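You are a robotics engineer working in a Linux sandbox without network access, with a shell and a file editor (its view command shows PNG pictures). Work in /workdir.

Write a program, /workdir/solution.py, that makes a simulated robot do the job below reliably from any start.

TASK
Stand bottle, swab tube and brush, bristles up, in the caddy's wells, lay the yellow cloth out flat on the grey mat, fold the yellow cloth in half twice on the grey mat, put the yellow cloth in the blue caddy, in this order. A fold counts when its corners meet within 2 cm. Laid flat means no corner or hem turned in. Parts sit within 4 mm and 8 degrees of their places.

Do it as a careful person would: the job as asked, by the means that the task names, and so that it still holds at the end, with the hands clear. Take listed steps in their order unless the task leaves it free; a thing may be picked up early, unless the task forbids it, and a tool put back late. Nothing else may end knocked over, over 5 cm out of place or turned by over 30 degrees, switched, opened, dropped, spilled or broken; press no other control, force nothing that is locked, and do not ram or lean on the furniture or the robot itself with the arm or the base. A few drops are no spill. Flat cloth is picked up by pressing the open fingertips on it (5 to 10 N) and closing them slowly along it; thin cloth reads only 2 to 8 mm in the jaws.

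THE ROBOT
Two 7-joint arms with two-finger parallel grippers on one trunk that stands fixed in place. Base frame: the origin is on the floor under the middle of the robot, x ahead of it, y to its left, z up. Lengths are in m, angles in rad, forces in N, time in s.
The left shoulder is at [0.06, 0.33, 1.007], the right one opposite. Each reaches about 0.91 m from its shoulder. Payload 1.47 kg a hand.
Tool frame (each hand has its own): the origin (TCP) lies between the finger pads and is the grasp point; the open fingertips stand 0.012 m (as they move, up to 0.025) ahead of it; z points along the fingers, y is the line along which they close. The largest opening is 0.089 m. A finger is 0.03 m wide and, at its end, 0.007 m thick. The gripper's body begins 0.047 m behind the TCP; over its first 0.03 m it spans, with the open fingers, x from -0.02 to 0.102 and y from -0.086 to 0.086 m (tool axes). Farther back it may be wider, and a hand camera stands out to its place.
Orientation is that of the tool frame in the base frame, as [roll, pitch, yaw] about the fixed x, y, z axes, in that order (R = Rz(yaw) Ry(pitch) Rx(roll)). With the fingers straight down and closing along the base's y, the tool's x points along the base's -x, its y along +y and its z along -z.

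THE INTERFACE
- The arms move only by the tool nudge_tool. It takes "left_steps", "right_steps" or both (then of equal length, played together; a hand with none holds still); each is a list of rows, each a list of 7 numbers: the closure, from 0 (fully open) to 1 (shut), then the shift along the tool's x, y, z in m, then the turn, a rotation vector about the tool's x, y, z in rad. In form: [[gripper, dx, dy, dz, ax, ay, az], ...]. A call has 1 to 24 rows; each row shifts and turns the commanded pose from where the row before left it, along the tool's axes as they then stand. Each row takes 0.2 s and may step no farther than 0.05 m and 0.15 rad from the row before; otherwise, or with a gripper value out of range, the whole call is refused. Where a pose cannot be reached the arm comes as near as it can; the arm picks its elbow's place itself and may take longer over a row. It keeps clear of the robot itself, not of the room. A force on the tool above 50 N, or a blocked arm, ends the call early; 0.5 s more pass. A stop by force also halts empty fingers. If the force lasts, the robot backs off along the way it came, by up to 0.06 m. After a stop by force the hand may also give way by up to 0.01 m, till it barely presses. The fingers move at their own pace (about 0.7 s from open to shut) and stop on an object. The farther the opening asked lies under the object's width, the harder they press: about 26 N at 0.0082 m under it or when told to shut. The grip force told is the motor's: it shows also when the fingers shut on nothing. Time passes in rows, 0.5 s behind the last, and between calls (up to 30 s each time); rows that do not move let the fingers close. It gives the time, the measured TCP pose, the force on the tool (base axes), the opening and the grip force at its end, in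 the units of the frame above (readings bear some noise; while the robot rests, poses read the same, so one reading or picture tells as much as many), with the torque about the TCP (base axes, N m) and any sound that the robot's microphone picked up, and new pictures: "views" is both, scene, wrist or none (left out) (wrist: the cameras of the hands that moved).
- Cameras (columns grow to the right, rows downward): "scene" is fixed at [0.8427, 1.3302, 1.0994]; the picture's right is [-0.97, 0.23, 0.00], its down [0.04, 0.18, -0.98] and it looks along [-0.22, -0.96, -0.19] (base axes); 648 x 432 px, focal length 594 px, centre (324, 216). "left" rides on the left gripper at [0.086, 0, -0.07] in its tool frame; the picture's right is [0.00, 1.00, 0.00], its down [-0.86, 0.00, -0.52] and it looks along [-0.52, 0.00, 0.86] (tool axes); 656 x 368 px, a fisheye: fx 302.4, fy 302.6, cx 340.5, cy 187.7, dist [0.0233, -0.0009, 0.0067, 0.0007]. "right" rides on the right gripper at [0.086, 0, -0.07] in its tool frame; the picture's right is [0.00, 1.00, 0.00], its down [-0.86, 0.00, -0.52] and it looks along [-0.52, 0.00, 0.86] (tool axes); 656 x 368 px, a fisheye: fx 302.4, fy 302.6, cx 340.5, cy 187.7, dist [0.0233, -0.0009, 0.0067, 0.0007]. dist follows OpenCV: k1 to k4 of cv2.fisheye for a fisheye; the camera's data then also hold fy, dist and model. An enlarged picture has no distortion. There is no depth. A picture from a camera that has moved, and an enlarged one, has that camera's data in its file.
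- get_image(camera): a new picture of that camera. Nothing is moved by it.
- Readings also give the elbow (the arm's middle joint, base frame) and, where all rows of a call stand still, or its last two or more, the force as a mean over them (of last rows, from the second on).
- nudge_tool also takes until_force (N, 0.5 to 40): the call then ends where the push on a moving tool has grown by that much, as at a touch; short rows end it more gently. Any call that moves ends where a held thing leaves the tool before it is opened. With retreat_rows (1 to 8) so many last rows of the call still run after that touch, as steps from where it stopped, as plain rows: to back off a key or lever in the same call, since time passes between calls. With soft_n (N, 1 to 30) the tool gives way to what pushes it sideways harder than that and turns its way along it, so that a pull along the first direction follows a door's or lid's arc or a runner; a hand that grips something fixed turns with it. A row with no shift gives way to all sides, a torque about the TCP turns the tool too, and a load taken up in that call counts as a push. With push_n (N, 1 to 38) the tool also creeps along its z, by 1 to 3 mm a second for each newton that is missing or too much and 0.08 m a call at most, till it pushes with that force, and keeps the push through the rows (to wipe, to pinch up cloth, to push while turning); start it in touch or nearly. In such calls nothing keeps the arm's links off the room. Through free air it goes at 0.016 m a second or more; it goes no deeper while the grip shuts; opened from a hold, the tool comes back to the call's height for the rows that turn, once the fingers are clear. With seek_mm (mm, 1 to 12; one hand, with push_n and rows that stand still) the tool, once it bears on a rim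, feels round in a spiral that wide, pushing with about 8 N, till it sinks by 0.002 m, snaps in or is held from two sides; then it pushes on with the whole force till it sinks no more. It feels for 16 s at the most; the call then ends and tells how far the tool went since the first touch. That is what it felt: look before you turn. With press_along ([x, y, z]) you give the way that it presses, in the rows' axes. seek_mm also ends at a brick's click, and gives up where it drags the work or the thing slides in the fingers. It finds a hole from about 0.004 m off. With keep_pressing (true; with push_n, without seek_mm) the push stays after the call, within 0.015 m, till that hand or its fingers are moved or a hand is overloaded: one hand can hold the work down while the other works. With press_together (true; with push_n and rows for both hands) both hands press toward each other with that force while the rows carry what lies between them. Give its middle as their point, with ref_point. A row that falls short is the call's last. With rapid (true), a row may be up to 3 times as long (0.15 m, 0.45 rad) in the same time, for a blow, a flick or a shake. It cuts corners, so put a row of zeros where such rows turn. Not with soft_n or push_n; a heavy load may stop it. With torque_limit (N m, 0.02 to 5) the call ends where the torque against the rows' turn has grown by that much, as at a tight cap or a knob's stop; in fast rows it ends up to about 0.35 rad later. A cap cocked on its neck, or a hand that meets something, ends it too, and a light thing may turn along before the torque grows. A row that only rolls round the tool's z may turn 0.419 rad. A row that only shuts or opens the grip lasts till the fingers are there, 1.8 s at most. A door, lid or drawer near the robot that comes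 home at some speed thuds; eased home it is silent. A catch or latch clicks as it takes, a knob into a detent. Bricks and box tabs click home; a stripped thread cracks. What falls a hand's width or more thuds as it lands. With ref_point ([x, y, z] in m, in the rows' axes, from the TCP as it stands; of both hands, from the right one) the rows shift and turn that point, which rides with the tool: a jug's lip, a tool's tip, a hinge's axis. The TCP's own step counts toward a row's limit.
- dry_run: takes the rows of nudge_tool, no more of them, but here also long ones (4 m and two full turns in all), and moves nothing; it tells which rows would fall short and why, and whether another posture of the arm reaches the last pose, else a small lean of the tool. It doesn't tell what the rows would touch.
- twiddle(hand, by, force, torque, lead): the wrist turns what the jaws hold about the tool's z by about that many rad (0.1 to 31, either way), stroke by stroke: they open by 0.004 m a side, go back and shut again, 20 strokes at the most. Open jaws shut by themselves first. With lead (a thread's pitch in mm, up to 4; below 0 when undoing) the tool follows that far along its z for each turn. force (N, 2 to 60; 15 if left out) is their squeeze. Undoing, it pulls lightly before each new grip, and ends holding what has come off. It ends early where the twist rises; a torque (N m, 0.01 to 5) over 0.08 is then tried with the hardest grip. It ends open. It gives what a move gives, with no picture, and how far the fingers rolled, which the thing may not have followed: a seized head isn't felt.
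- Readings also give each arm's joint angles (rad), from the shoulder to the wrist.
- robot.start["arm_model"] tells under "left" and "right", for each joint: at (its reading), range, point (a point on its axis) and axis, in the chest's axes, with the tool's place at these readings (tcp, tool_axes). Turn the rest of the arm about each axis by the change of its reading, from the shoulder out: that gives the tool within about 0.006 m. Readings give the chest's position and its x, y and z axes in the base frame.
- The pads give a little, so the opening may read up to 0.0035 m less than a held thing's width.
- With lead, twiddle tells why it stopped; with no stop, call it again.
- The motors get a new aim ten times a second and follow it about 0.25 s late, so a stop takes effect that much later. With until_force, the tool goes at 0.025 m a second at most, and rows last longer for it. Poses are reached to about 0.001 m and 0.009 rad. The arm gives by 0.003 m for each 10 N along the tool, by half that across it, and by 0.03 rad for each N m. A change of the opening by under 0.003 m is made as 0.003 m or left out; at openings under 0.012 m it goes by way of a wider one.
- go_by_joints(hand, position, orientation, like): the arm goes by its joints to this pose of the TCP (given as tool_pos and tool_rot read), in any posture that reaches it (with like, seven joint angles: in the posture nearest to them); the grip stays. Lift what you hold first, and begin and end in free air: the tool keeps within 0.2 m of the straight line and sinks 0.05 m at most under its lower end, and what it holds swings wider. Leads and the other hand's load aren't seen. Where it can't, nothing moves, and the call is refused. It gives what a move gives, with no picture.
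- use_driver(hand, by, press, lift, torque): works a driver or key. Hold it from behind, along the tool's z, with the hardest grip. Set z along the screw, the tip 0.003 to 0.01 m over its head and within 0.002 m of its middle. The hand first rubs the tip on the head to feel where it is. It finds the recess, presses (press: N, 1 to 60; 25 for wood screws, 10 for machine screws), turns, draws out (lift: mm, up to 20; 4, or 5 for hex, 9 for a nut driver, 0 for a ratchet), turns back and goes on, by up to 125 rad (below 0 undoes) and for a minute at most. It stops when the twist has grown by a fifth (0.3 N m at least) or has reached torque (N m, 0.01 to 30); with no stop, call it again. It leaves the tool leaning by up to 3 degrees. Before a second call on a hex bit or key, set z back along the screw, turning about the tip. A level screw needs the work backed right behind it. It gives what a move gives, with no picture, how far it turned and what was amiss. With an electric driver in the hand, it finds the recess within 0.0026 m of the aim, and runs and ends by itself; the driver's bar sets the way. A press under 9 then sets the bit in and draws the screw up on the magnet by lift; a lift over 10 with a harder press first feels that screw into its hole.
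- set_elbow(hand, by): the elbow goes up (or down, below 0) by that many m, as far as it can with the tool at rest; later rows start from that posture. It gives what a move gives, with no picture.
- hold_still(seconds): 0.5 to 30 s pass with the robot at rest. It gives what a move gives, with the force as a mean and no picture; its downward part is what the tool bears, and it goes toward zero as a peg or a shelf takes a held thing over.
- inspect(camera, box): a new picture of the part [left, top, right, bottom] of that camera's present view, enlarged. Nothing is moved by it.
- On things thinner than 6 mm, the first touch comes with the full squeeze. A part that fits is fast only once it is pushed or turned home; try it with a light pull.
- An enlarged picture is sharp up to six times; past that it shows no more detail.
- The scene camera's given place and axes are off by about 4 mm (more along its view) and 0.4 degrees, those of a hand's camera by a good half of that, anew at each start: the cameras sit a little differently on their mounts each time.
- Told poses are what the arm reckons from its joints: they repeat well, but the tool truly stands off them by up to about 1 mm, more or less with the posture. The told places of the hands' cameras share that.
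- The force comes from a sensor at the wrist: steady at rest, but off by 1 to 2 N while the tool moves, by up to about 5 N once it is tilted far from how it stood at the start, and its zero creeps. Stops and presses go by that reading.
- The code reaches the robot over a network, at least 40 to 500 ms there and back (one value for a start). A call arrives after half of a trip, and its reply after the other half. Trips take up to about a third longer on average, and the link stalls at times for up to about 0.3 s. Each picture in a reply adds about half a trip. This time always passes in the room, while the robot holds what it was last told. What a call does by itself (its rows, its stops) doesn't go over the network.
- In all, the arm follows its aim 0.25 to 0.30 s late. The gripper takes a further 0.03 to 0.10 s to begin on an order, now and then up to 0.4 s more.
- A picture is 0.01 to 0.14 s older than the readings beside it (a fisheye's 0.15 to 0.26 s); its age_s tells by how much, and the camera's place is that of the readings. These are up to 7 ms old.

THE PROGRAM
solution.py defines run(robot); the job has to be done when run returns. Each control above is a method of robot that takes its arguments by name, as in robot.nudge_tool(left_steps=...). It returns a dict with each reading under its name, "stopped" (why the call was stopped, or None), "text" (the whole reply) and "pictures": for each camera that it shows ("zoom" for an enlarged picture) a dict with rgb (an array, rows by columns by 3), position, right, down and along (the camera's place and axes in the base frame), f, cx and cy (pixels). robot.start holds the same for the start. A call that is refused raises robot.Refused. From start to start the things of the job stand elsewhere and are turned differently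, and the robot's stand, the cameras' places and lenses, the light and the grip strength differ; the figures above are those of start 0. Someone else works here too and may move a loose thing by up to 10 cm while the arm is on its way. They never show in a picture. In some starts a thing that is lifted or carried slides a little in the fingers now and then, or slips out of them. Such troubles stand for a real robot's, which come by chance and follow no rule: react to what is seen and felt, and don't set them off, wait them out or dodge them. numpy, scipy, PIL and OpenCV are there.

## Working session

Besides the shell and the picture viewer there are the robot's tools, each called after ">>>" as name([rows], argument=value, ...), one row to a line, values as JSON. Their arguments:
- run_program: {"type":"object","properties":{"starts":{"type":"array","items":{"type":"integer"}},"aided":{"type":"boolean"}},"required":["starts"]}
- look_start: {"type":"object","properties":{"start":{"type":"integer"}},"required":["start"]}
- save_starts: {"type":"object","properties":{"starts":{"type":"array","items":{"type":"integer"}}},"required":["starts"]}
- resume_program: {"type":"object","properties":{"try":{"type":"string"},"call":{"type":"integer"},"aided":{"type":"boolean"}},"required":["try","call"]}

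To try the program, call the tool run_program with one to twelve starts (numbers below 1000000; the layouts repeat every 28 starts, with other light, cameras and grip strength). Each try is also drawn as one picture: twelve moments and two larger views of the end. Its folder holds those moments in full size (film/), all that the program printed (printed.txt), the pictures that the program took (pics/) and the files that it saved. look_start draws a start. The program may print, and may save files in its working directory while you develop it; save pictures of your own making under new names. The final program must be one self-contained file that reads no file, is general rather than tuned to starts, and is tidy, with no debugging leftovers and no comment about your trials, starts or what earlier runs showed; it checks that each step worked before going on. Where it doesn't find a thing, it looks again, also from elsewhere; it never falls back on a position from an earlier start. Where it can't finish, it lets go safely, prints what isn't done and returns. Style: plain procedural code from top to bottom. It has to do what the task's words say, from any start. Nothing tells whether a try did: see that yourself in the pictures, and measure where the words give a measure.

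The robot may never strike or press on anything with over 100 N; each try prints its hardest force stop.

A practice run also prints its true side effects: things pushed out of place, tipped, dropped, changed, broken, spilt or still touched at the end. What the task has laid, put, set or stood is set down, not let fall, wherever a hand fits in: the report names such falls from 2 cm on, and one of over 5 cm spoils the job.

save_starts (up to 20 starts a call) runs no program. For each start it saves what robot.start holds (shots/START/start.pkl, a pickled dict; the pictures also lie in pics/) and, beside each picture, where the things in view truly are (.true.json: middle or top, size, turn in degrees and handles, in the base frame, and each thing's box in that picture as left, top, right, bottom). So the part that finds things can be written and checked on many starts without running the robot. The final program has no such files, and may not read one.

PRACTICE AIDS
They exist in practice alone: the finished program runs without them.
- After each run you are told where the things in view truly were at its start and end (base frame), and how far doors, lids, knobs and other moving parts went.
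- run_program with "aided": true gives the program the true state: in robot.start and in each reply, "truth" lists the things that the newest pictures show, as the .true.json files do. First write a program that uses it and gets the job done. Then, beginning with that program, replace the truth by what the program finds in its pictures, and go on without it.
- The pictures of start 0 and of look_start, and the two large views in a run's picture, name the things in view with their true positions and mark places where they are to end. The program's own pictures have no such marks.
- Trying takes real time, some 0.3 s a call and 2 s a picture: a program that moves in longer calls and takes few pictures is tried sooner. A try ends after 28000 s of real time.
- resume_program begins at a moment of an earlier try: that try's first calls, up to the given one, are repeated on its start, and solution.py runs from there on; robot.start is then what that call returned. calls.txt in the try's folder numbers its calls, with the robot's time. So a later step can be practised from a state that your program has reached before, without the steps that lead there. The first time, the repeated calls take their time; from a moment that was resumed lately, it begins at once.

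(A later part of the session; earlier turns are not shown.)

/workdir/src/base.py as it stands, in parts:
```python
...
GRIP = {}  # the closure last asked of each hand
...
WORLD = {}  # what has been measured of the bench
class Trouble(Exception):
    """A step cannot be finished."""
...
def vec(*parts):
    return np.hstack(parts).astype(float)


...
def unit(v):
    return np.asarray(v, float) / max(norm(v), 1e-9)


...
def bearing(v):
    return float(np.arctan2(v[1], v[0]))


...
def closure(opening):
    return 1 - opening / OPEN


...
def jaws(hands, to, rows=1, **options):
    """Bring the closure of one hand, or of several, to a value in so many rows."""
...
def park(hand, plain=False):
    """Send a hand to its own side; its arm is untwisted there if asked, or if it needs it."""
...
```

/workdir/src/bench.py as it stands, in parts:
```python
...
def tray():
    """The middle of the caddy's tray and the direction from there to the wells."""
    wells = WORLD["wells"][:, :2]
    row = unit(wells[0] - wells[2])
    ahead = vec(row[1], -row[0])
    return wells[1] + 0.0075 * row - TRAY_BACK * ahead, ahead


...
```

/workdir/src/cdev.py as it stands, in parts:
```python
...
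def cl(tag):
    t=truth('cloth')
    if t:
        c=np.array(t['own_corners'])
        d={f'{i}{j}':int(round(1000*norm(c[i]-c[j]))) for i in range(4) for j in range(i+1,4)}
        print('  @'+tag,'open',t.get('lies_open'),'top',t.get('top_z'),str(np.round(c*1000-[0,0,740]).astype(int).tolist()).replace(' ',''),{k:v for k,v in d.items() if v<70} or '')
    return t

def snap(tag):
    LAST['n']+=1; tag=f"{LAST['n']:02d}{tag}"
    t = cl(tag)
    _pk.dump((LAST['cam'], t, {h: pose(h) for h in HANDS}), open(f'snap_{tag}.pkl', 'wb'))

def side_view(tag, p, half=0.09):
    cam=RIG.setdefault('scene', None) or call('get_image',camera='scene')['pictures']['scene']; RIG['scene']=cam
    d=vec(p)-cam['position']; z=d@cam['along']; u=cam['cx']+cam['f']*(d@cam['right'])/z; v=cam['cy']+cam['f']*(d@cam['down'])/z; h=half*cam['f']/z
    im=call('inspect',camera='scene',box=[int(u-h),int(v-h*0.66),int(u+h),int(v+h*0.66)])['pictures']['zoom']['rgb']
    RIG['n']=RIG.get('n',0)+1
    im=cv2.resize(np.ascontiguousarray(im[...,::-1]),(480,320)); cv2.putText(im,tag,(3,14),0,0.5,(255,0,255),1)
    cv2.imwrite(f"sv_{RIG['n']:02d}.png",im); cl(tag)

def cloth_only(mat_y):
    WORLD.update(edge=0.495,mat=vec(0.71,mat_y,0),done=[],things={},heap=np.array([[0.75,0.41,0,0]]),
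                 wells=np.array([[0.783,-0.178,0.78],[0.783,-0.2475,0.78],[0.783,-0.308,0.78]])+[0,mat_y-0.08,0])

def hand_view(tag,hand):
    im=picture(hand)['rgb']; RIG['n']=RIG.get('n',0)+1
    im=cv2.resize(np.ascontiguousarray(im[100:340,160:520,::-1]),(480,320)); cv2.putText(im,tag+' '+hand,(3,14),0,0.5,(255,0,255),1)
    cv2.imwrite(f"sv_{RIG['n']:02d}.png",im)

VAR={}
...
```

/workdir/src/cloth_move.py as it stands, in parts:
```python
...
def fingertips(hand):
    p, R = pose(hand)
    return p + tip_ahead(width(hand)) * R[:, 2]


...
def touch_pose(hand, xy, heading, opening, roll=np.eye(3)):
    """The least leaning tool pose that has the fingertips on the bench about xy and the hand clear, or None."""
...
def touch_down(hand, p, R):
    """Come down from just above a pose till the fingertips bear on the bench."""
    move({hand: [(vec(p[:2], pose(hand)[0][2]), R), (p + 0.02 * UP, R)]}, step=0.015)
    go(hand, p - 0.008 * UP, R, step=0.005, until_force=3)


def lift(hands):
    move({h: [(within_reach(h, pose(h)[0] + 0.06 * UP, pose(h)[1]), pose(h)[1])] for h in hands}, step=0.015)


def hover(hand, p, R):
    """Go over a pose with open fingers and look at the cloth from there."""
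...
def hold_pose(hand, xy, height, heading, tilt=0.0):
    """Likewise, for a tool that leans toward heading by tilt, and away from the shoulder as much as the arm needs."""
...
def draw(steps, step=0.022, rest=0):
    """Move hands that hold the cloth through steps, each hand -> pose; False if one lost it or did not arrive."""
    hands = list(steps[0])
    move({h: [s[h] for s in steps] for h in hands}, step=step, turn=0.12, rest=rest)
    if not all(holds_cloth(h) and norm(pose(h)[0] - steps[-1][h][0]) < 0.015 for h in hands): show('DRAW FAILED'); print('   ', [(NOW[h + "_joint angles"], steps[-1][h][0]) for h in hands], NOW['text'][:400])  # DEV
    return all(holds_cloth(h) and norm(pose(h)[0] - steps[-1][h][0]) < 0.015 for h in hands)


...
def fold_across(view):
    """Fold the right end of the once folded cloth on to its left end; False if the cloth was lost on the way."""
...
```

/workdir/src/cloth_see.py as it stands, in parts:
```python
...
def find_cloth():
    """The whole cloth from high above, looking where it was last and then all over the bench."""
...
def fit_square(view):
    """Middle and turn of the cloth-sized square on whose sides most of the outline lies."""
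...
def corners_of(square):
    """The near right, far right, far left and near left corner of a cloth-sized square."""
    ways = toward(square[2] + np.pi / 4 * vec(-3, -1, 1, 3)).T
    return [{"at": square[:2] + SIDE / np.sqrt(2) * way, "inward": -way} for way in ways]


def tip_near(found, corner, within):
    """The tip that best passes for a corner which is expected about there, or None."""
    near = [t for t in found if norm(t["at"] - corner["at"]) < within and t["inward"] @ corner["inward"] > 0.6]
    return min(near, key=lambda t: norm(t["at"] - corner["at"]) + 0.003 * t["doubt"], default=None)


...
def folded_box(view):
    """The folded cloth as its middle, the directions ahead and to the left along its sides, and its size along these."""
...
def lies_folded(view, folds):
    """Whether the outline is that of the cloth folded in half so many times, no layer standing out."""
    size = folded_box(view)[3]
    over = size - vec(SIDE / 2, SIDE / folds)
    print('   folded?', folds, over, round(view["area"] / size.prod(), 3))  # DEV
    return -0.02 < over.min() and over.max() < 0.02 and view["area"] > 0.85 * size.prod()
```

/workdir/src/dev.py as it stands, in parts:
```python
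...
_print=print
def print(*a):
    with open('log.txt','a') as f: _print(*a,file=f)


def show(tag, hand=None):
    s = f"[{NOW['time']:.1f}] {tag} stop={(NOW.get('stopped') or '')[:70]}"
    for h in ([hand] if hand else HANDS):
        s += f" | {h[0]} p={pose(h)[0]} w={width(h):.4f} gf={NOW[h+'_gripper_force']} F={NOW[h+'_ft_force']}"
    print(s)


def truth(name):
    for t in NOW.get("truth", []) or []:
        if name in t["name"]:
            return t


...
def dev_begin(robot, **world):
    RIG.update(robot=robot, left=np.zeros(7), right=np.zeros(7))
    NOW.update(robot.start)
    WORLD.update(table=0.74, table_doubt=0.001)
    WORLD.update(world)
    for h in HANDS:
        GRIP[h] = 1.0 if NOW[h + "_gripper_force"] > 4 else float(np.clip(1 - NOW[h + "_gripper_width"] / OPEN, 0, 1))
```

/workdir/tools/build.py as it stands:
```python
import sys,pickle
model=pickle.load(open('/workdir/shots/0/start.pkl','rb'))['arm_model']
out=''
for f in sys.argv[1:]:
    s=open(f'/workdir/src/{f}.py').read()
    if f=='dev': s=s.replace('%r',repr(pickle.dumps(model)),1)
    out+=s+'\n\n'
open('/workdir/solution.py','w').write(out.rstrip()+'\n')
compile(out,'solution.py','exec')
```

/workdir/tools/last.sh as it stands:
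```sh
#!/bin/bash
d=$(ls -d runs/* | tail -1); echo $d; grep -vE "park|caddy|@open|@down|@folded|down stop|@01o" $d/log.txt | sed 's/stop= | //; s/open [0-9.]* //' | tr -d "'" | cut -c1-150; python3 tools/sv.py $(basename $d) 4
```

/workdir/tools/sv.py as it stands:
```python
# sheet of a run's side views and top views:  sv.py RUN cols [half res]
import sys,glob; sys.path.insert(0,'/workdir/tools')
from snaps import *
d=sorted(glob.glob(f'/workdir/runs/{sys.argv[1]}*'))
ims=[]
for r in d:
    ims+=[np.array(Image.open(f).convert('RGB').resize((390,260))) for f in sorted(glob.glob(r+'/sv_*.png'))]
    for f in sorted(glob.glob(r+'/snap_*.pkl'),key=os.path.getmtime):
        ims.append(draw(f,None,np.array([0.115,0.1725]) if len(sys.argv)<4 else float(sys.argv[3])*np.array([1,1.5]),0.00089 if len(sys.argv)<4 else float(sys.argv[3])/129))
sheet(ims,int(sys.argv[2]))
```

```bash
cd /workdir; bash tools/last.sh
```

```text
runs/053_start19
   folded? 1 [0.0024 0.006 ] 0.981
   hover left [ 0.6684 -0.0673] [0.     0.0025] 0.09
[250.9] pressed l p=[ 0.6713 -0.0527  0.7672] w=0.0380 gf=0.7 F=[-2.8, 1.1, 6.1]
    moment [0.04, 0.09, -0.06] tipz 0.7432
[253.2] nipped l p=[ 0.6718 -0.0372  0.7678] w=0.0052 gf=4.8 F=[-0.5, -2.8, 5.8]
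    moment [0.03, -0.02, 0.02] tipz 0.7432
   pinched left 0.033 0.0048
  @02o top 0.787 [[731,229,7],[734,233,16],[726,196,14],[730,229,5]] {01: 10, 02: 34, 03: 2, 12: 38, 13: 12, 23: 34}
   folded? 2 [0.009 0.003] 0.93
[281.5] pressed r p=[0.6643 0.0978 0.7747] w=0.0400 gf=0.0 F=[0.3, -0.9, 0.9]
[290.8] nipped r p=[0.6663 0.0975 0.7716] w=0.0080 gf=11.4 F=[1.2, -1.4, 6.1]
  @nipped top 0.769 [[731,229,7],[740,229,15],[730,187,18],[730,228,6]] {01: 12, 02: 43, 03: 2, 12: 43, 13: 13, 23: 43}
  @drag top 0.777 [[710,83,7],[717,83,14],[710,32,12],[710,82,6]] {01: 10, 02: 51, 03: 1, 12: 52, 13: 11, 23: 50}
  @wall top 0.82 [[705,-63,5],[712,-61,9],[708,-105,20],[705,-64,4]] {01: 8, 02: 45, 03: 1, 12: 46, 13: 9, 23: 44}
  @03o top 0.765 [[698,-172,11],[705,-172,14],[717,-213,9],[697,-175,8]] {01: 8, 02: 45, 03: 4, 12: 43, 13: 10, 23: 43}
   folded? 2 [0.0156 0.006 ] 0.906
real 282.60141372680664
```

View /workdir/out/t.jpg

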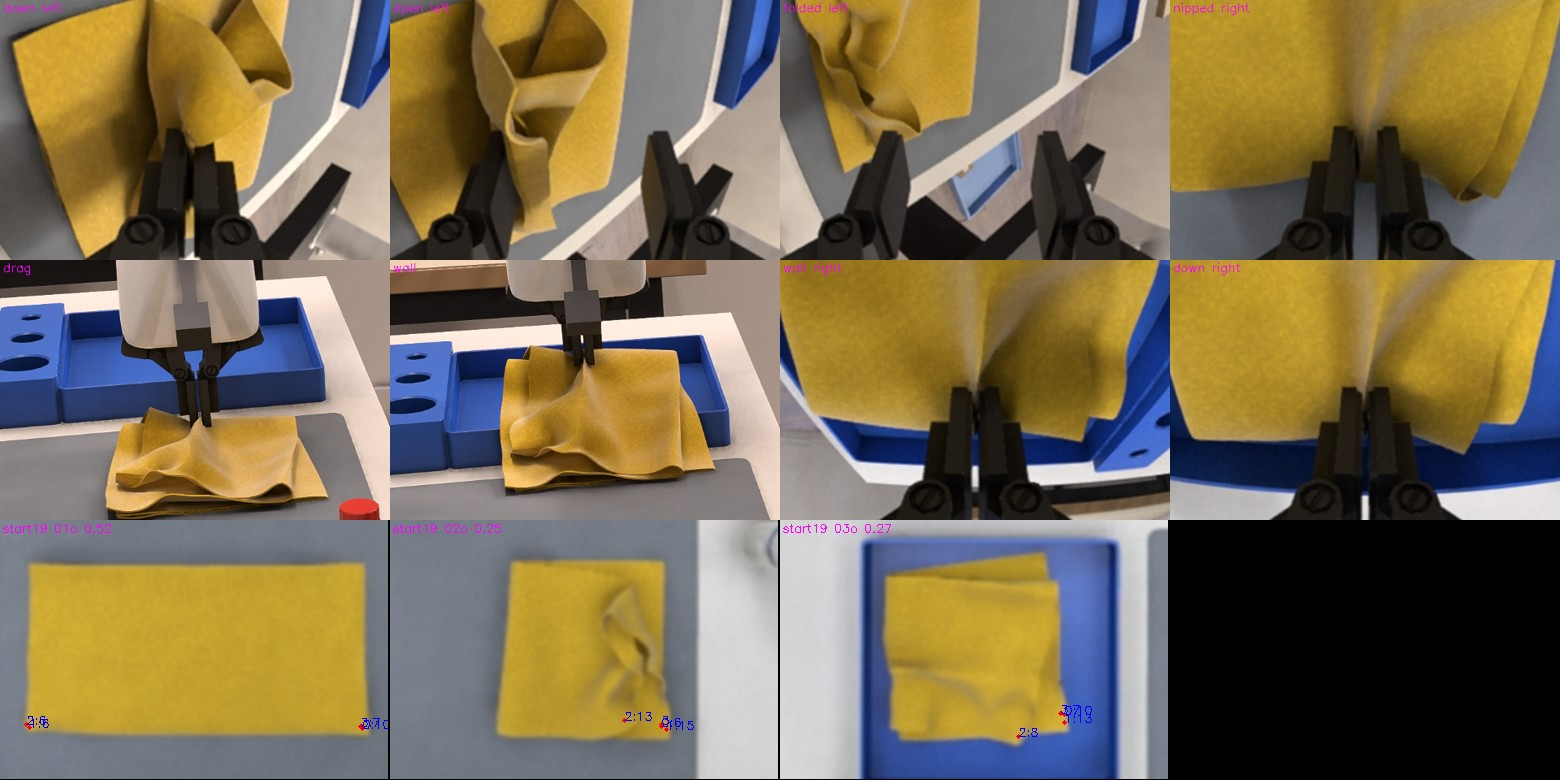

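```bash
cd /workdir && cat > src/c14.py <<'EOF'
def state():
    view = find_cloth(); snap('o'); square = fit_square(view)
    return view, square, [tip_near(view["tips"], corner, 0.07) for corner in corners_of(square)]

def relay(view, opening, deep, hang):
    middle, ahead, left, size = folded_box(view)
    inward = -unit(ahead + left)
    corner = middle + size[0] / 2 * ahead + size[1] / 2 * left
    hand = 'left'
    grip = touch_pose(hand, corner + deep * inward, bearing(-inward), opening)
    hover(hand, *grip)
    GRIP[hand] = closure(opening)
    touch_down(hand, *grip)
    jaws(hand, GRIP[hand], rows=2, push_n=6); show('pressed', hand)
    jaws(hand, 1.0, rows=14, push_n=6); show('nipped', hand)
    hand_view('nipped', hand); cl('nipped')
    start = fingertips(hand)[:2]
    def at(b, h, tilt=0.0): return {hand: hold_pose(hand, start + b * inward, h, bearing(-inward), tilt)}
    draw([at(0.0, 0.05), at(0.04, 0.12), at(0.12, hang)], 0.02, rest=2)
    side_view('up', vec(start + 0.1 * inward, 0.85), 0.2)
    draw([at(0.17, 0.2), at(0.16, 0.175), at(0.11, 0.12, -0.2), at(0.05, 0.06, -0.3), at(0, 0.016, -0.3)], 0.02, rest=1); hand_view('down', hand); cl('down')
    side_view('down', vec(start + 0.1 * inward, 0.78), 0.15)
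    jaws(hand, closure(0.07), rows=5); lift([hand])
    WORLD['cloth'] = middle

def run(robot):
    dev_begin(robot); t0=_tm.time()
    c=np.array(truth('cloth')['own_corners']) if truth('cloth') else None
    my=0.13 if c[:,1].mean()>0.11 else 0.08
    cloth_only(my); WORLD.update(heap=np.zeros((0,4)), cloth=c[:,:2].mean(0)-[0.07,0])
    VAR.update(h=0.018,d=0.042,t2=0.0021,t4=0.004,gap=0.016,F=7,depth=0.033,depth4=0.04,short=0.019,roll=0.8,high=0.03)
    try:
        view,square,corners=state()
        if not lies_folded(view,1) or not fold_across(view): raise Trouble('fold 2')
        for a in ((0.08,0.022,0.23),(0.07,0.016,0.23)):
            view,square,corners=state(); lies_folded(view,2)
            relay(view,*a)
        view,square,corners=state(); lies_folded(view,2)
    except Trouble as e:
        _print('TROUBLE',e)
    print('real',_tm.time()-t0)
EOF
python3 tools/build.py base bench items cloth_see cloth_move dev cdev c14
```

```text
(no output)
```

>>> resume_program(try="044_start19", call=112, aided=true)

```text
start 19: the program ran to its end; ended at 340 s after 58 calls; force stops 0; side effects: none; picture: runs/054_start19/film.png
truly, at the start (base frame, m): flux cleaner bottle middle [0.567, 0.319, 0.79], turned -39.0 degrees; swab tube middle [0.614, 0.52, 0.784], turned -151.0 degrees; flux brush middle [0.562, 0.501, 0.747], turned 175.0 degrees; yellow cloth middle [0.752, 0.379, 0.758], its own corners [[0.773, 0.412, 0.741], [0.834, 0.347, 0.742], [0.796, 0.315, 0.759], [0.623, 0.445, 0.741]], 31% lying open; grey mat top [0.71, 0.08, 0.742], turned -90.0 degrees; blue caddy top [0.647, -0.24, 0.744], turned -90.0 degrees; blue caddy middle [0.675, -0.24, 0.76], turned -90.0 degrees
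truly, at the end (base frame, m): flux cleaner bottle middle [0.567, 0.319, 0.79], turned -39.0 degrees; swab tube middle [0.614, 0.52, 0.784], turned -151.0 degrees; flux brush middle [0.562, 0.501, 0.747], turned 175.0 degrees; yellow cloth middle [0.665, 0.164, 0.749], its own corners [[0.732, 0.222, 0.748], [0.73, 0.251, 0.757], [0.729, 0.238, 0.753], [0.731, 0.221, 0.746]], 26% lying open; grey mat top [0.71, 0.08, 0.742], turned -90.0 degrees; blue caddy top [0.647, -0.24, 0.744], turned -90.0 degrees
```

```bash
cd /workdir; bash tools/last.sh
```

```text
runs/054_start19
   folded? 1 [0.0024 0.006 ] 0.981
   hover left [ 0.6944 -0.0674] [0.     0.0035] 0.21
[251.0] pressed l p=[ 0.7028 -0.0522  0.7684] w=0.0380 gf=1.1 F=[-3.0, 0.9, 6.4]
    moment [0.01, 0.08, -0.06] tipz 0.7448
[253.3] nipped l p=[ 0.7033 -0.0362  0.7691] w=0.0052 gf=6.7 F=[-0.7, -2.7, 5.6]
    moment [0.0, -0.04, 0.01] tipz 0.7449
   pinched left 0.033 0.0027
  @02o top 0.774 [[733,224,6],[722,242,20],[719,239,14],[731,226,5]] {01: 25, 02: 22, 03: 3, 12: 7, 13: 24, 23: 20}
   folded? 2 [0.005 0.011] 0.89
[284.2] pressed l p=[0.7245 0.2345 0.7564] w=0.0808 gf=3.1 F=[-3.6, 0.6, 7.0]
[285.6] nipped stop=stopped in row 2 (left hand): the held thing left the tool; the comman | l p=[0.7254 0.234  0.7602] w=0.0672 gf=0.7 F=[-0.4, -0.2,
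  @nipped top 0.774 [[733,224,6],[722,242,20],[719,239,14],[731,226,5]] {01: 25, 02: 22, 03: 3, 12: 7, 13: 24, 23: 20}
[289.9] DRAW FAILED l p=[0.6403 0.15   0.9957] w=0.0000 gf=21.4 F=[-0.4, -0.1, -0.4] | r p=[ 0.5    -0.3599  1.0012] w=0.0884 gf=0.1 F=[0.9, 0.0, 0.4]
    [([-0.255, 0.609, 0.826, 1.304, -0.442, 1.414, 1.33], array([0.6406, 0.1492, 0.9966]))] time: 289.9
left_tool_pos: [0.6403, 0.15, 0.9957]
left_tool_rot: [-3.14, -0.002, 0.784]
left_ft_force: [-0.4, -0.1, -0.4]
left_mean force: [-0.64, -0.15, -0.06]
left_moment: [0.03, -0.06, 0.0]
left_gripper_width: 0.0
left_gripper_force: 21.4
left_joint angles: [-0.255, 0.609, 0.826, 1.304, -0.442, 1.414, 1.33]
left_elbow: [0.26, 0.3418, 1.227]
right_tool_pos: [0.5, -0.3599, 1.0012]
right_tool_rot:
  @up top 0.774 [[731,226,8],[725,248,16],[720,241,16],[731,226,6]] {01: 24, 02: 20, 03: 2, 12: 9, 13: 25, 23: 21}
[294.8] DRAW FAILED l p=[0.7286 0.2389 0.785 ] w=0.0000 gf=21.3 F=[-0.6, 0.0, -0.3] | r p=[ 0.5    -0.3597  1.0012] w=0.0884 gf=0.1 F=[1.4, 0.0, 0.7]
    [([-0.271, 1.173, 0.716, 0.929, -0.435, 1.299, 1.016], array([0.7284, 0.2395, 0.7854]))] time: 294.8
left_tool_pos: [0.7286, 0.2389, 0.785]
left_tool_rot: [3.068, 0.244, 0.766]
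left_ft_force: [-0.6, 0.0, -0.3]
left_moment: [0.0, -0.09, 0.02]
left_gripper_width: 0.0
left_gripper_force: 21.3
left_joint angles: [-0.271, 1.173, 0.716, 0.929, -0.435, 1.299, 1.016]
left_elbow: [0.344, 0.3731, 1.0841]
right_tool_pos: [0.5, -0.3597, 1.0012]
right_tool_rot: [-3.14, -0.545, 0.0]
right_ft_force:
  @03o top 0.774 [[731,226,8],[725,248,16],[720,241,16],[731,226,6]] {01: 24, 02: 20, 03: 2, 12: 9, 13: 25, 23: 21}
   folded? 2 [0.005  0.0122] 0.887
[317.3] pressed l p=[0.7288 0.2405 0.7619] w=0.0704 gf=1.5 F=[-1.4, -0.3, 6.5]
[319.4] nipped stop=stopped in row 4 (left hand): the held thing left the tool; the comman | l p=[0.7284 0.2417 0.7665] w=0.0492 gf=0.1 F=[-0.5, -0.1,
  @nipped top 0.774 [[731,226,8],[725,248,16],[720,241,16],[731,226,6]] {01: 24, 02: 20, 03: 2, 12: 9, 13: 25, 23: 21}
  @up top 0.987 [[731,227,8],[637,147,247],[638,148,237],[731,224,7]] {03: 3, 12: 10}
  @04o top 0.776 [[732,222,8],[730,251,17],[729,238,13],[731,221,6]] {01: 30, 02: 17, 03: 2, 12: 14, 13: 32, 23: 18}
   folded? 2 [0.006 0.015] 0.856
real 244.2042531967163
```

View /workdir/out/t.jpg

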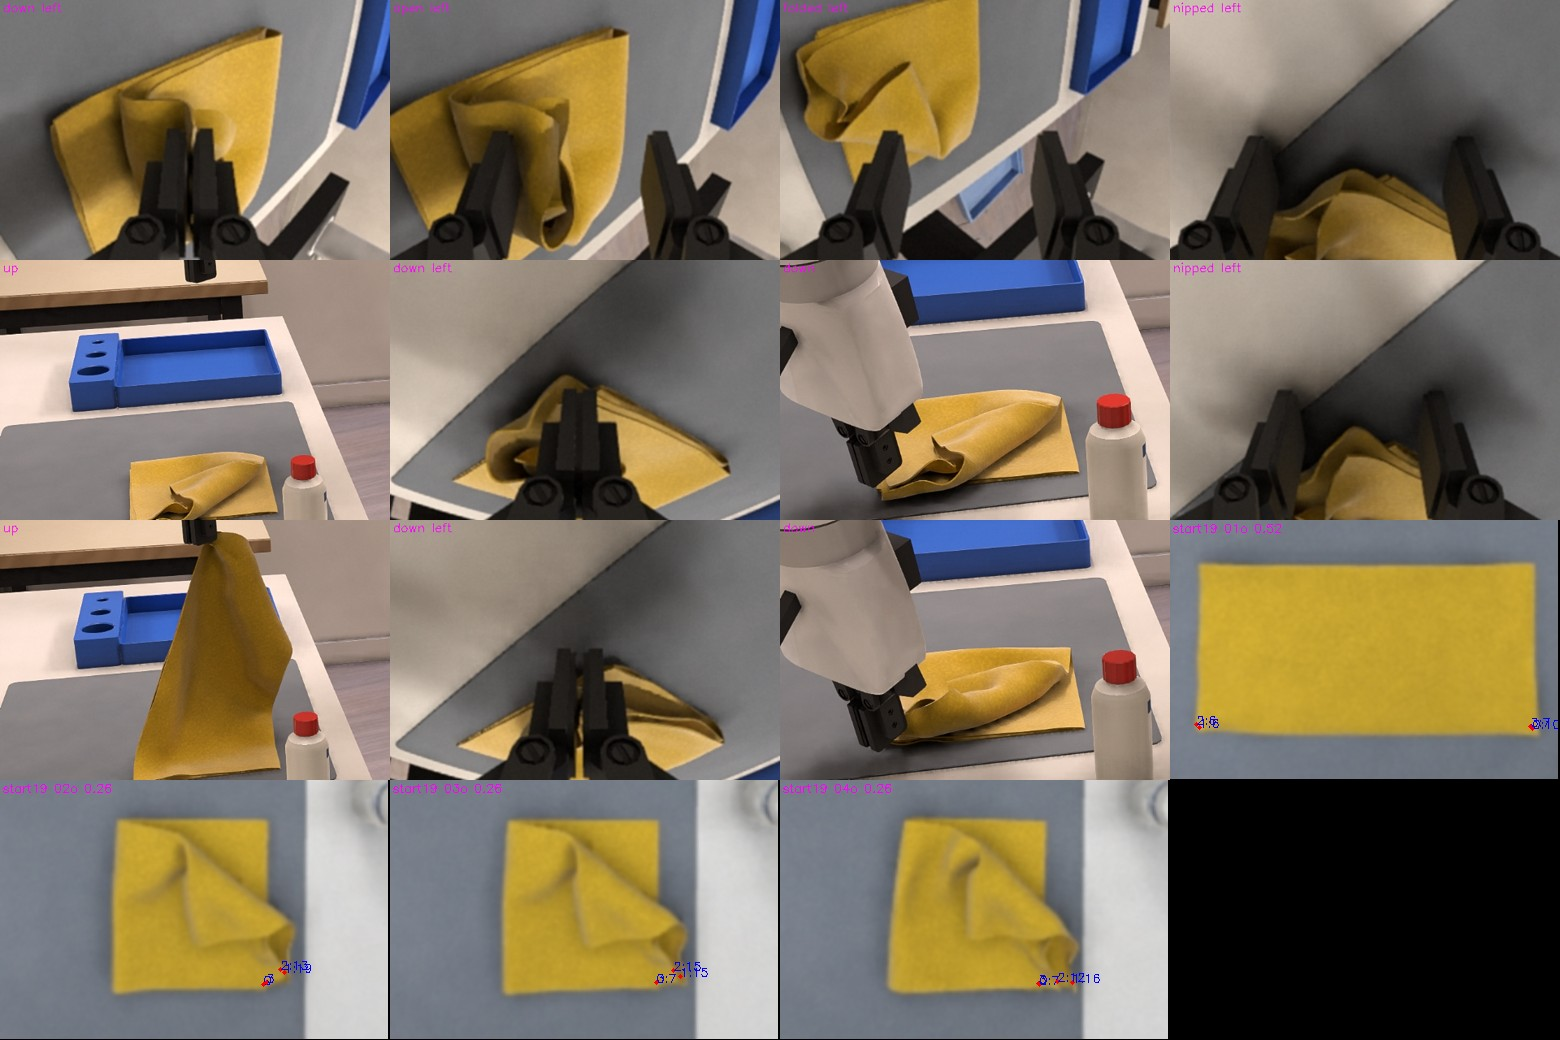

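```bash
cd /workdir && sed -n '112,140p' runs/051_start19/calls.txt | cut -c1-150; cat > src/c15.py <<'EOF'
def state():
    view = find_cloth(); snap('o'); square = fit_square(view)
    return view, square, [tip_near(view["tips"], corner, 0.07) for corner in corners_of(square)]

def stow3(view, opening, deep):
    middle, ahead, left, size = folded_box(view)
    inward = unit(ahead + left)
    corner = middle - size[0] / 2 * ahead - size[1] / 2 * left
    park('left')
    hand = 'right'
    grip = touch_pose(hand, corner + deep * inward, bearing(inward), opening)
    hover(hand, *grip)
    GRIP[hand] = closure(opening)
    touch_down(hand, *grip)
    jaws(hand, GRIP[hand], rows=2, push_n=4); show('pressed', hand)
    jaws(hand, 1.0, rows=12, push_n=4); show('nipped', hand)
    hand_view('nipped', hand); cl('nipped')
    start = fingertips(hand)[:2]
    goal, ahead = tray(); left = ahead[::-1] * [-1, 1]
    def at(x, y, h, head): return {hand: hold_pose(hand, goal + x * ahead + y * left, h, bearing(ahead) + head)}
    draw([at(-0.03, 0.28, 0.03, 1.1), at(0.0, 0.2, 0.05, 1.4), at(0.015, 0.14, 0.065, 1.4)], 0.02, rest=1)
    side_view('drag', vec(goal + 0.2 * left, 0.78), 0.18)
    draw([at(0.02, 0.07, 0.085, 1.3), at(0.005, 0.01, 0.08, 0.9)], 0.02, rest=1)
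    side_view('wall', vec(goal + 0.1 * left, 0.78), 0.18); hand_view('wall', hand)
    draw([at(-0.04, -0.04, 0.045, 0.7), at(-0.072, -0.072, 0.016, 0.7)], 0.02, rest=1)
    hand_view('down', hand); cl('down')
    jaws(hand, closure(0.03), rows=4); lift([hand])
    WORLD['cloth'] = goal

def run(robot):
    dev_begin(robot); t0=_tm.time()
    cloth_only(0.08); WORLD.update(heap=np.zeros((0,4)), cloth=vec(0.66,0.155))
    VAR.update(h=0.018,d=0.068,t2=0.0021,t4=0.004,gap=0.016,F=7,depth=0.033,depth4=0.04,short=0.019,roll=0.8,high=0.03)
    try:
        view,square,corners=state(); lies_folded(view,2)
        stow3(view, 0.06, 0.014)
        view,square,corners=state(); lies_folded(view,2)
    except Trouble as e:
        _print('TROUBLE',e)
    print('real',_tm.time()-t0)
EOF
python3 tools/build.py base bench items cloth_see cloth_move dev cdev c15
```

```text
112 237.5 s get_image
113 238.8 s nudge_tool
114 239.0 s get_image
115 242.1 s nudge_tool
116 246.5 s nudge_tool
117 246.6 s get_image
118 248.2 s nudge_tool
119 250.1 s nudge_tool
120 251.3 s nudge_tool
121 253.6 s nudge_tool
122 254.8 s nudge_tool
123 258.6 s nudge_tool
124 261.7 s nudge_tool
125 261.9 s get_image
126 263.5 s nudge_tool
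127 263.7 s get_image
128 265.4 s nudge_tool
129 266.9 s nudge_tool
130 267.1 s get_image
131 270.7 s nudge_tool
132 274.2 s nudge_tool
133 274.3 s get_image
134 277.6 s nudge_tool
135 282.5 s nudge_tool
136 282.6 s get_image
137 284.4 s nudge_tool
138 286.3 s nudge_tool
139 287.4 s nudge_tool
140 290.1 s nudge_tool
```

>>> resume_program(try="051_start19", call=133, aided=true)

```text
start 19: the program ran to its end; ended at 308 s after 21 calls; force stops 0; side effects: none; picture: runs/055_start19/film.png
truly, at the start (base frame, m): flux cleaner bottle middle [0.567, 0.319, 0.79], turned -39.0 degrees; swab tube middle [0.614, 0.52, 0.784], turned -151.0 degrees; flux brush middle [0.562, 0.501, 0.747], turned 175.0 degrees; yellow cloth middle [0.752, 0.379, 0.758], its own corners [[0.773, 0.412, 0.741], [0.834, 0.347, 0.742], [0.796, 0.315, 0.759], [0.623, 0.445, 0.741]], 31% lying open; grey mat top [0.71, 0.08, 0.742], turned -90.0 degrees; blue caddy top [0.647, -0.24, 0.744], turned -90.0 degrees; blue caddy middle [0.675, -0.24, 0.76], turned -90.0 degrees
truly, at the end (base frame, m): flux cleaner bottle middle [0.567, 0.319, 0.79], turned -39.0 degrees; swab tube middle [0.614, 0.52, 0.784], turned -151.0 degrees; flux brush middle [0.562, 0.501, 0.747], turned 175.0 degrees; yellow cloth middle [0.628, -0.247, 0.749], its own corners [[0.683, -0.162, 0.751], [0.685, -0.167, 0.752], [0.687, -0.174, 0.754], [0.687, -0.164, 0.751]], 25% lying open; grey mat top [0.71, 0.08, 0.742], turned -90.0 degrees; blue caddy top [0.647, -0.24, 0.744], turned -90.0 degrees; blue caddy middle [0.675, -0.24, 0.76], turned -90.0 degrees
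```

```bash
cd /workdir; bash tools/last.sh
```

```text
runs/055_start19
   folded? 2 [0.007 0.002] 0.981
[283.8] pressed r p=[0.594  0.0911 0.7632] w=0.0596 gf=0.7 F=[-2.1, -1.9, 4.6]
[292.1] nipped r p=[0.5935 0.0916 0.767 ] w=0.0056 gf=4.5 F=[-2.0, 0.1, 4.3]
  @nipped top 0.778 [[724,224,9],[726,220,12],[727,212,13],[723,223,7]] {01: 5, 02: 13, 03: 2, 12: 8, 13: 7, 23: 13}
  @drag top 0.834 [[659,60,9],[663,59,9],[670,55,11],[659,59,7]] {01: 4, 02: 12, 03: 2, 12: 8, 13: 4, 23: 12}
  @wall top 0.85 [[683,-81,4],[688,-85,6],[694,-90,9],[688,-80,3]] {01: 7, 02: 15, 03: 5, 12: 8, 13: 6, 23: 13}
  @02o top 0.766 [[683,-162,11],[685,-167,12],[687,-174,14],[687,-164,11]] {01: 5, 02: 13, 03: 4, 12: 8, 13: 4, 23: 10}
   folded? 2 [-0.0005  0.0012] 0.948
real 87.35032176971436
```

View /workdir/out/t.jpg

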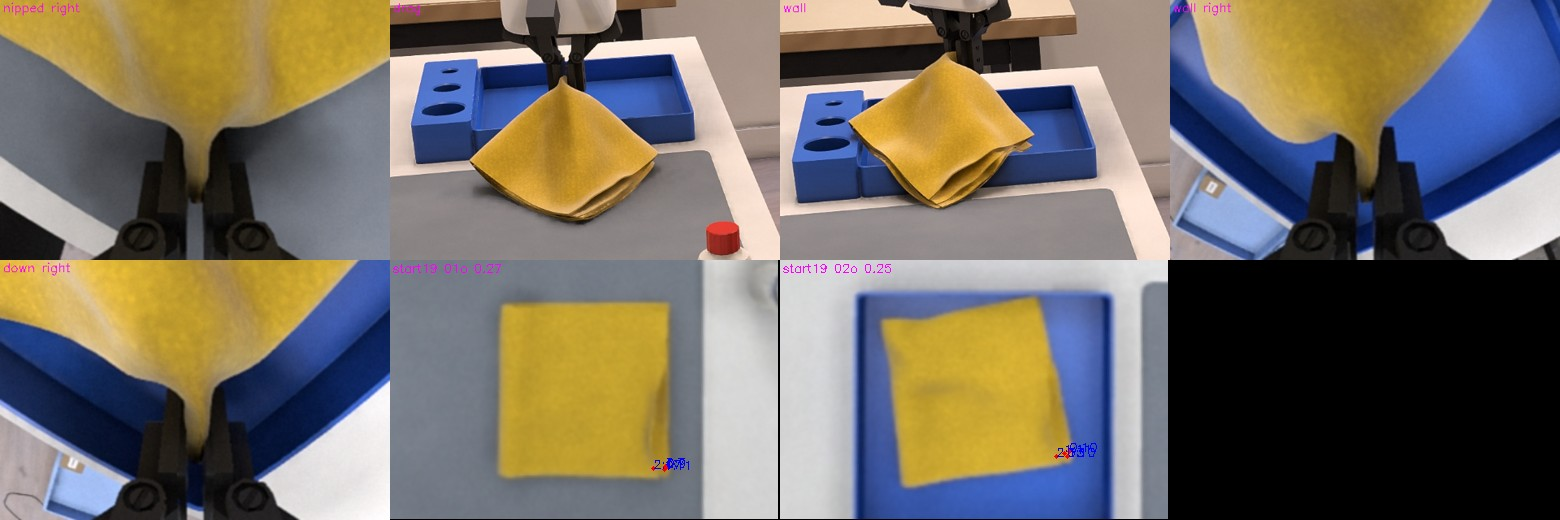

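```bash
cd /workdir && for f in src/old_cloth_move.py src/old_cloth_move2.py src/old_cloth_move3.py; do echo "== $f"; grep -A1 -E "^def (fold|stow|halve|lift_mid)" $f | cut -c1-200; done; grep -l -i "ridge\|middle" src/c[0-9]*.py; cat src/c7.py src/c8.py src/c10.py | cut -c1-220
```

```text
== src/old_cloth_move.py
== src/old_cloth_move2.py
def fold_away(square, corners):
    """Fold the near hem on to the far one with both hands; False if the cloth was lost on the way."""
--
def fold_across(view):
    """Fold the left end of the once folded cloth on to its right end; False if the cloth was lost on the way."""
--
def stow(view):
    """Take the folded cloth by the middle of its open side and draw it over the caddy's wall into the tray."""
== src/old_cloth_move3.py
def fold_lengthwise(square):
    """Pinch up the cloth's middle line with both hands, let the halves hang together and lay them down; False if it was lost."""
--
def fold_across(view):
    """Fold the left end of the once folded cloth on to its right end; False if the cloth was lost on the way."""
--
def stow(view):
    """Take the folded cloth by the middle of its open side and draw it over the caddy's wall into the tray."""
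src/c10.py
src/c12.py
src/c14.py
src/c15.py
def run(robot):
    dev_begin(robot, edge=0.495); WORLD['mat']=vec(0.71,0.08,0)
    c=corners_now('right')[:,:2]; park('right'); h='left'
    along=unit(c[1]-c[0]); back=vec(along[1],-along[0])
    A,B=0.032,-0.005
    m=c[0]+0.074*back; print(back)
    hd=bearing(-back)
    pinch2(h,m+(A+B)/2*along,hd,along,opening=A-B,rows=8)
    side_view('pinched',fingertips(h),0.12); hand_view('pinched',h)
    a=fingertips(h)[:2]; b=c[1]+0.074*back-0.028*along
    def at(t): return hold_pose(h,vec((a+b)/2+(a-b)/2*np.cos(t)*(1-0.08*np.sin(t)),0.755+0.105*np.sin(t)),hd)
    move({h:[at(t) for t in np.linspace(0.2,np.pi/2,6)]},step=0.02); show('arc',h); side_view('top',fingertips(h)-0.05*UP,0.14)
    move({h:[at(t) for t in np.linspace(np.pi/2,np.pi-0.1,7)[1:]]},step=0.02); show('arc',h); side_view('down',fingertips(h),0.14); hand_view('down',h)
    p=fingertips(h)
    glide({h:vec(0.02*along,0)},closure(0.03),4); hand_view('open',h)
    move({h:[(within_reach(h,pose(h)[0]+0.06*UP,pose(h)[1]),pose(h)[1])]},step=0.015)
    side_view('up',p,0.14); hand_view('up',h)
    overview('z')
def run(robot):
    dev_begin(robot, edge=0.495); WORLD['mat']=vec(0.71,0.08,0); h='right'
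    print(corners_now(h))
    drag(h,vec(0.73,0.03),vec(0.66,0.03),vec(1,0)); print(corners_now(h)); overview('d')
    view=see_cloth(picture(h),on_mat(0,0),0.25)
    c=cv2.boxPoints(cv2.minAreaRect((view['line']*1000).astype(np.float32)))/1000
    o=np.argsort(c[:,1]); near=c[o[:2]].mean(0); far=c[o[2:]].mean(0); along=unit(far-near); print(c)
    hd=bearing(along)-np.pi/2
    pinch3(h,near,along,hd,0.048,-0.005,0.15)
    side_view('pinched',fingertips(h),0.12); hand_view('pinched',h)
    a=fingertips(h)[:2]
    move({h:[tip_pose(vec(a,0.742+z),hd,0.1) for z in (0.04,0.08)]},step=0.02); show('up',h); side_view('up',fingertips(h)-0.03*UP,0.14); hand_view('up',h)
    move({h:[tip_pose(vec(0.64,y,0.742+z),0,0.1) for y,z in ((-0.09,0.09),(-0.16,0.09))]},step=0.02); side_view('wall',fingertips(h)-0.03*UP,0.14)
    move({h:[tip_pose(vec(0.64,y,0.742+z),0,0.1) for y,z in ((-0.22,0.07),(-0.265,0.035),(-0.28,0.015))]},step=0.02); show('down',h); side_view('down',fingertips(h),0.14); hand_view('down',h)
    p=fingertips(h)
    glide({h:vec(0,-0.008,0)},closure(0.04),4); hand_view('open',h)
    shift(h,0.09*UP,step=0.015)
    side_view('up',p,0.14)
    travel(h,*view_pose(h,vec(0.6,-0.24),0.3,0),rest=2); picture(h); snap('z')
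def pinch_ridge(spots, heading, opening):
    grips = {h: touch_pose(h, spots[h], heading[h], opening) for h in spots}
    for h, (p, R) in grips.items():
        GRIP[h] = closure(opening)
        travel(h, p + 0.04 * UP, R)
    for h, (p, R) in grips.items():
        press = touch_down(h, p, R, 7); show('touch',h); print(R[2,2])
    press.pop('press_along')
    jaws(list(spots), closure(opening), rows=2, **press)
    jaws(list(spots), 1.0, rows=int(opening / 0.0045), **press)
    show('pinched')

def fold_lift(spots, heading, opening, way, end, roll, tag):
    """way: direction in which the hands travel while laying; end: where the spine comes"""
    pinch_ridge(spots, heading, opening)
    start = {h: fingertips(h)[:2] for h in spots}
    mid = np.mean(list(start.values()), 0)
    side = way[::-1] * [-1, 1]
    rel = {h: side * np.sign((start[h] - mid) @ side) * max(norm(start[h] - mid) - 0.001, 0) for h in spots}
    def at(xy, height, r=0.0):
        out = {}
        for h in spots:
            p, R = hold_pose(h, xy + rel[h], height, heading[h])
            out[h] = tip_pose(xy + rel[h], height, rotv(r * np.cross(UP, vec(way, 0))) @ R)
        return out
    L = SIDE / 2 - opening / 2
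    draw([at(mid, 0.05), at(mid, 0.1), at(mid, L + 0.025)], 0.02, rest=2); show('up')
    side_view(tag + ' up', vec(mid, 0.83), 0.17)
    end = end - opening / 2 * way
    draw([at(end - (L + 0.01) * way, L + 0.025), at(end - (L + 0.01) * way, L), at(end - 0.09 * way, 0.085, roll / 3)], 0.02)
    side_view(tag + ' mid', vec(mid, 0.80), 0.17)
    draw([at(end - 0.04 * way, 0.04, roll * 0.7), at(end, 0.012, roll)], 0.02); show('down')
    side_view(tag + ' down', vec(mid, 0.80), 0.17)
    glide({h: vec(0.012 * way, 0) for h in spots}, closure(0.036), 4)
    move({h: [(within_reach(h, pose(h)[0] + 0.06 * UP, pose(h)[1]), pose(h)[1])] for h in spots}, step=0.015)
    side_view(tag + ' free', vec(mid, 0.80), 0.17)

def run(robot):
    dev_begin(robot); cloth_only(0.08); WORLD.update(heap=np.zeros((0,4)), cloth=on_mat(0,0))
    view = find_cloth(); snap('o')
    sq = fit_square(view); print(sq)
    spots = {h: sq[:2] + SIGN[h] * (SIDE / 2 - 0.02) * toward(sq[2] + np.pi / 2) for h in ('right','left')}
    fold_lift(spots, {h: sq[2] - SIGN[h] * np.pi / 2 for h in HANDS}, 0.04, -toward(0), on_mat(-0.135, 0), 0.3, 'f1')
    view = find_cloth(); snap('o'); lies_folded(view, 1)
    middle, ahead, left, size = folded_box(view)
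    park('right')
    fold_lift({'left': middle}, {'left': bearing(ahead)}, 0.05, left, middle + 0.03 * left, 0.3, 'f2')
    view = find_cloth(); snap('o'); lies_folded(view, 2)
```

```bash
cd /workdir && for d in $(ls runs/*/snap_*.pkl | cut -d/ -f2 | sort -u); do if ls runs/$d/sv_*.png >/dev/null 2>&1 && grep -q "f2 up" runs/$d/log.txt 2>/dev/null; then echo $d; grep -E "@f2|pinched|@0" runs/$d/log.txt | cut -c1-200; fi; done; cat tools/kin.py | head -60
```

```text
043_start22
  @01o open 0.97 top 0.759 [[851,233,3],[852,-62,8],[557,-57,4],[565,236,5]] 
[181.2] pinched stop= | l p=[0.7082 0.2228 0.7684] w=0.0032 gf=2.9 F=[0.1, -0.2, 6.3] | r p=[ 0.7051 -0.0328  0.7681] w=0.0024 gf=27.5 F=[-3.2, -0.6, 7.8]
  @02o open 0.52 top 0.752 [[727,219,5],[730,-76,10],[725,-77,3],[728,216,3]] {'03': 4, '12': 9}
[222.2] pinched stop= | l p=[0.6579 0.0778 0.769 ] w=0.0112 gf=27.8 F=[-0.8, 2.0, 7.6] | r p=[ 0.5    -0.3596  0.9997] w=0.0883 gf=0.1 F=[0.1, 0.4, 0.2]
  @f2 up open 0.26 top 0.902 [[722,95,23],[719,56,10],[675,-40,3],[676,184,3]] {'01': 41}
  @f2 mid open 0.18 top 0.843 [[716,-43,12],[702,-94,3],[675,-41,3],[674,68,3]] {'01': 54, '02': 42, '12': 59}
  @f2 down open 0.21 top 0.797 [[711,-30,13],[722,-48,16],[675,-40,3],[669,74,3]] {'01': 21, '02': 39, '12': 49}
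  @f2 free open 0.22 top 0.796 [[710,-33,13],[722,-51,15],[675,-40,3],[669,74,3]] {'01': 22, '02': 37, '12': 50}
  @03o open 0.22 top 0.796 [[710,-33,13],[722,-51,15],[675,-40,3],[669,74,3]] {'01': 22, '02': 37, '12': 50}
import numpy as np, pickle
from scipy.spatial.transform import Rotation as Rot
from scipy.optimize import least_squares
MODEL=pickle.load(open('/workdir/shots/0/start.pkl','rb'))['arm_model']
CH=np.array([0,0,1.007])
def rv(v): return Rot.from_rotvec(v).as_matrix()
def fk(hand,q,full=False):
    m=MODEL[hand]; R=np.eye(3); t=np.zeros(3); pts=[]; axs=[]
    for i in range(7):
        a=np.array(m['axis'][i]); a=a/np.linalg.norm(a); p=np.array(m['point'][i])
        pts.append(R@p+t+CH); axs.append(R@a)
        Ri=rv(a*(q[i]-m['at'][i])); t=R@(p-Ri@p)+t; R=R@Ri
    P=R@np.array(m['tcp'])+t+CH; T=R@np.array(m['tool_axes']).T
    return (P,T,np.array(pts),np.array(axs)) if full else (P,T)
def ik(hand,p,R,q0,it=80):
    q=np.array(q0,float); rng=np.array(MODEL[hand]['range'])
    for _ in range(it):
        P,T,pts,axs=fk(hand,q,True)
        e=np.r_[p-P,0.3*Rot.from_matrix(R@T.T).as_rotvec()]
        if np.linalg.norm(e)<1e-4: break
        J=np.vstack([np.cross(axs,P-pts).T,0.3*axs.T])
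        dq=J.T@np.linalg.solve(J@J.T+1e-4*np.eye(6),e)
        q=np.clip(q+dq*min(1,0.3/np.abs(dq).max()),rng[:,0]+.03,rng[:,1]-.03)
    return q,np.linalg.norm(e)
def lean(az,tilt,roll=0):
    # az: direction the fingers lean to; roll 0: camera on the outer/upper side
    return rv([0,0,az])@rv([0,-tilt,0])@np.diag([1.,-1,-1])@rv([0,0,roll])
```

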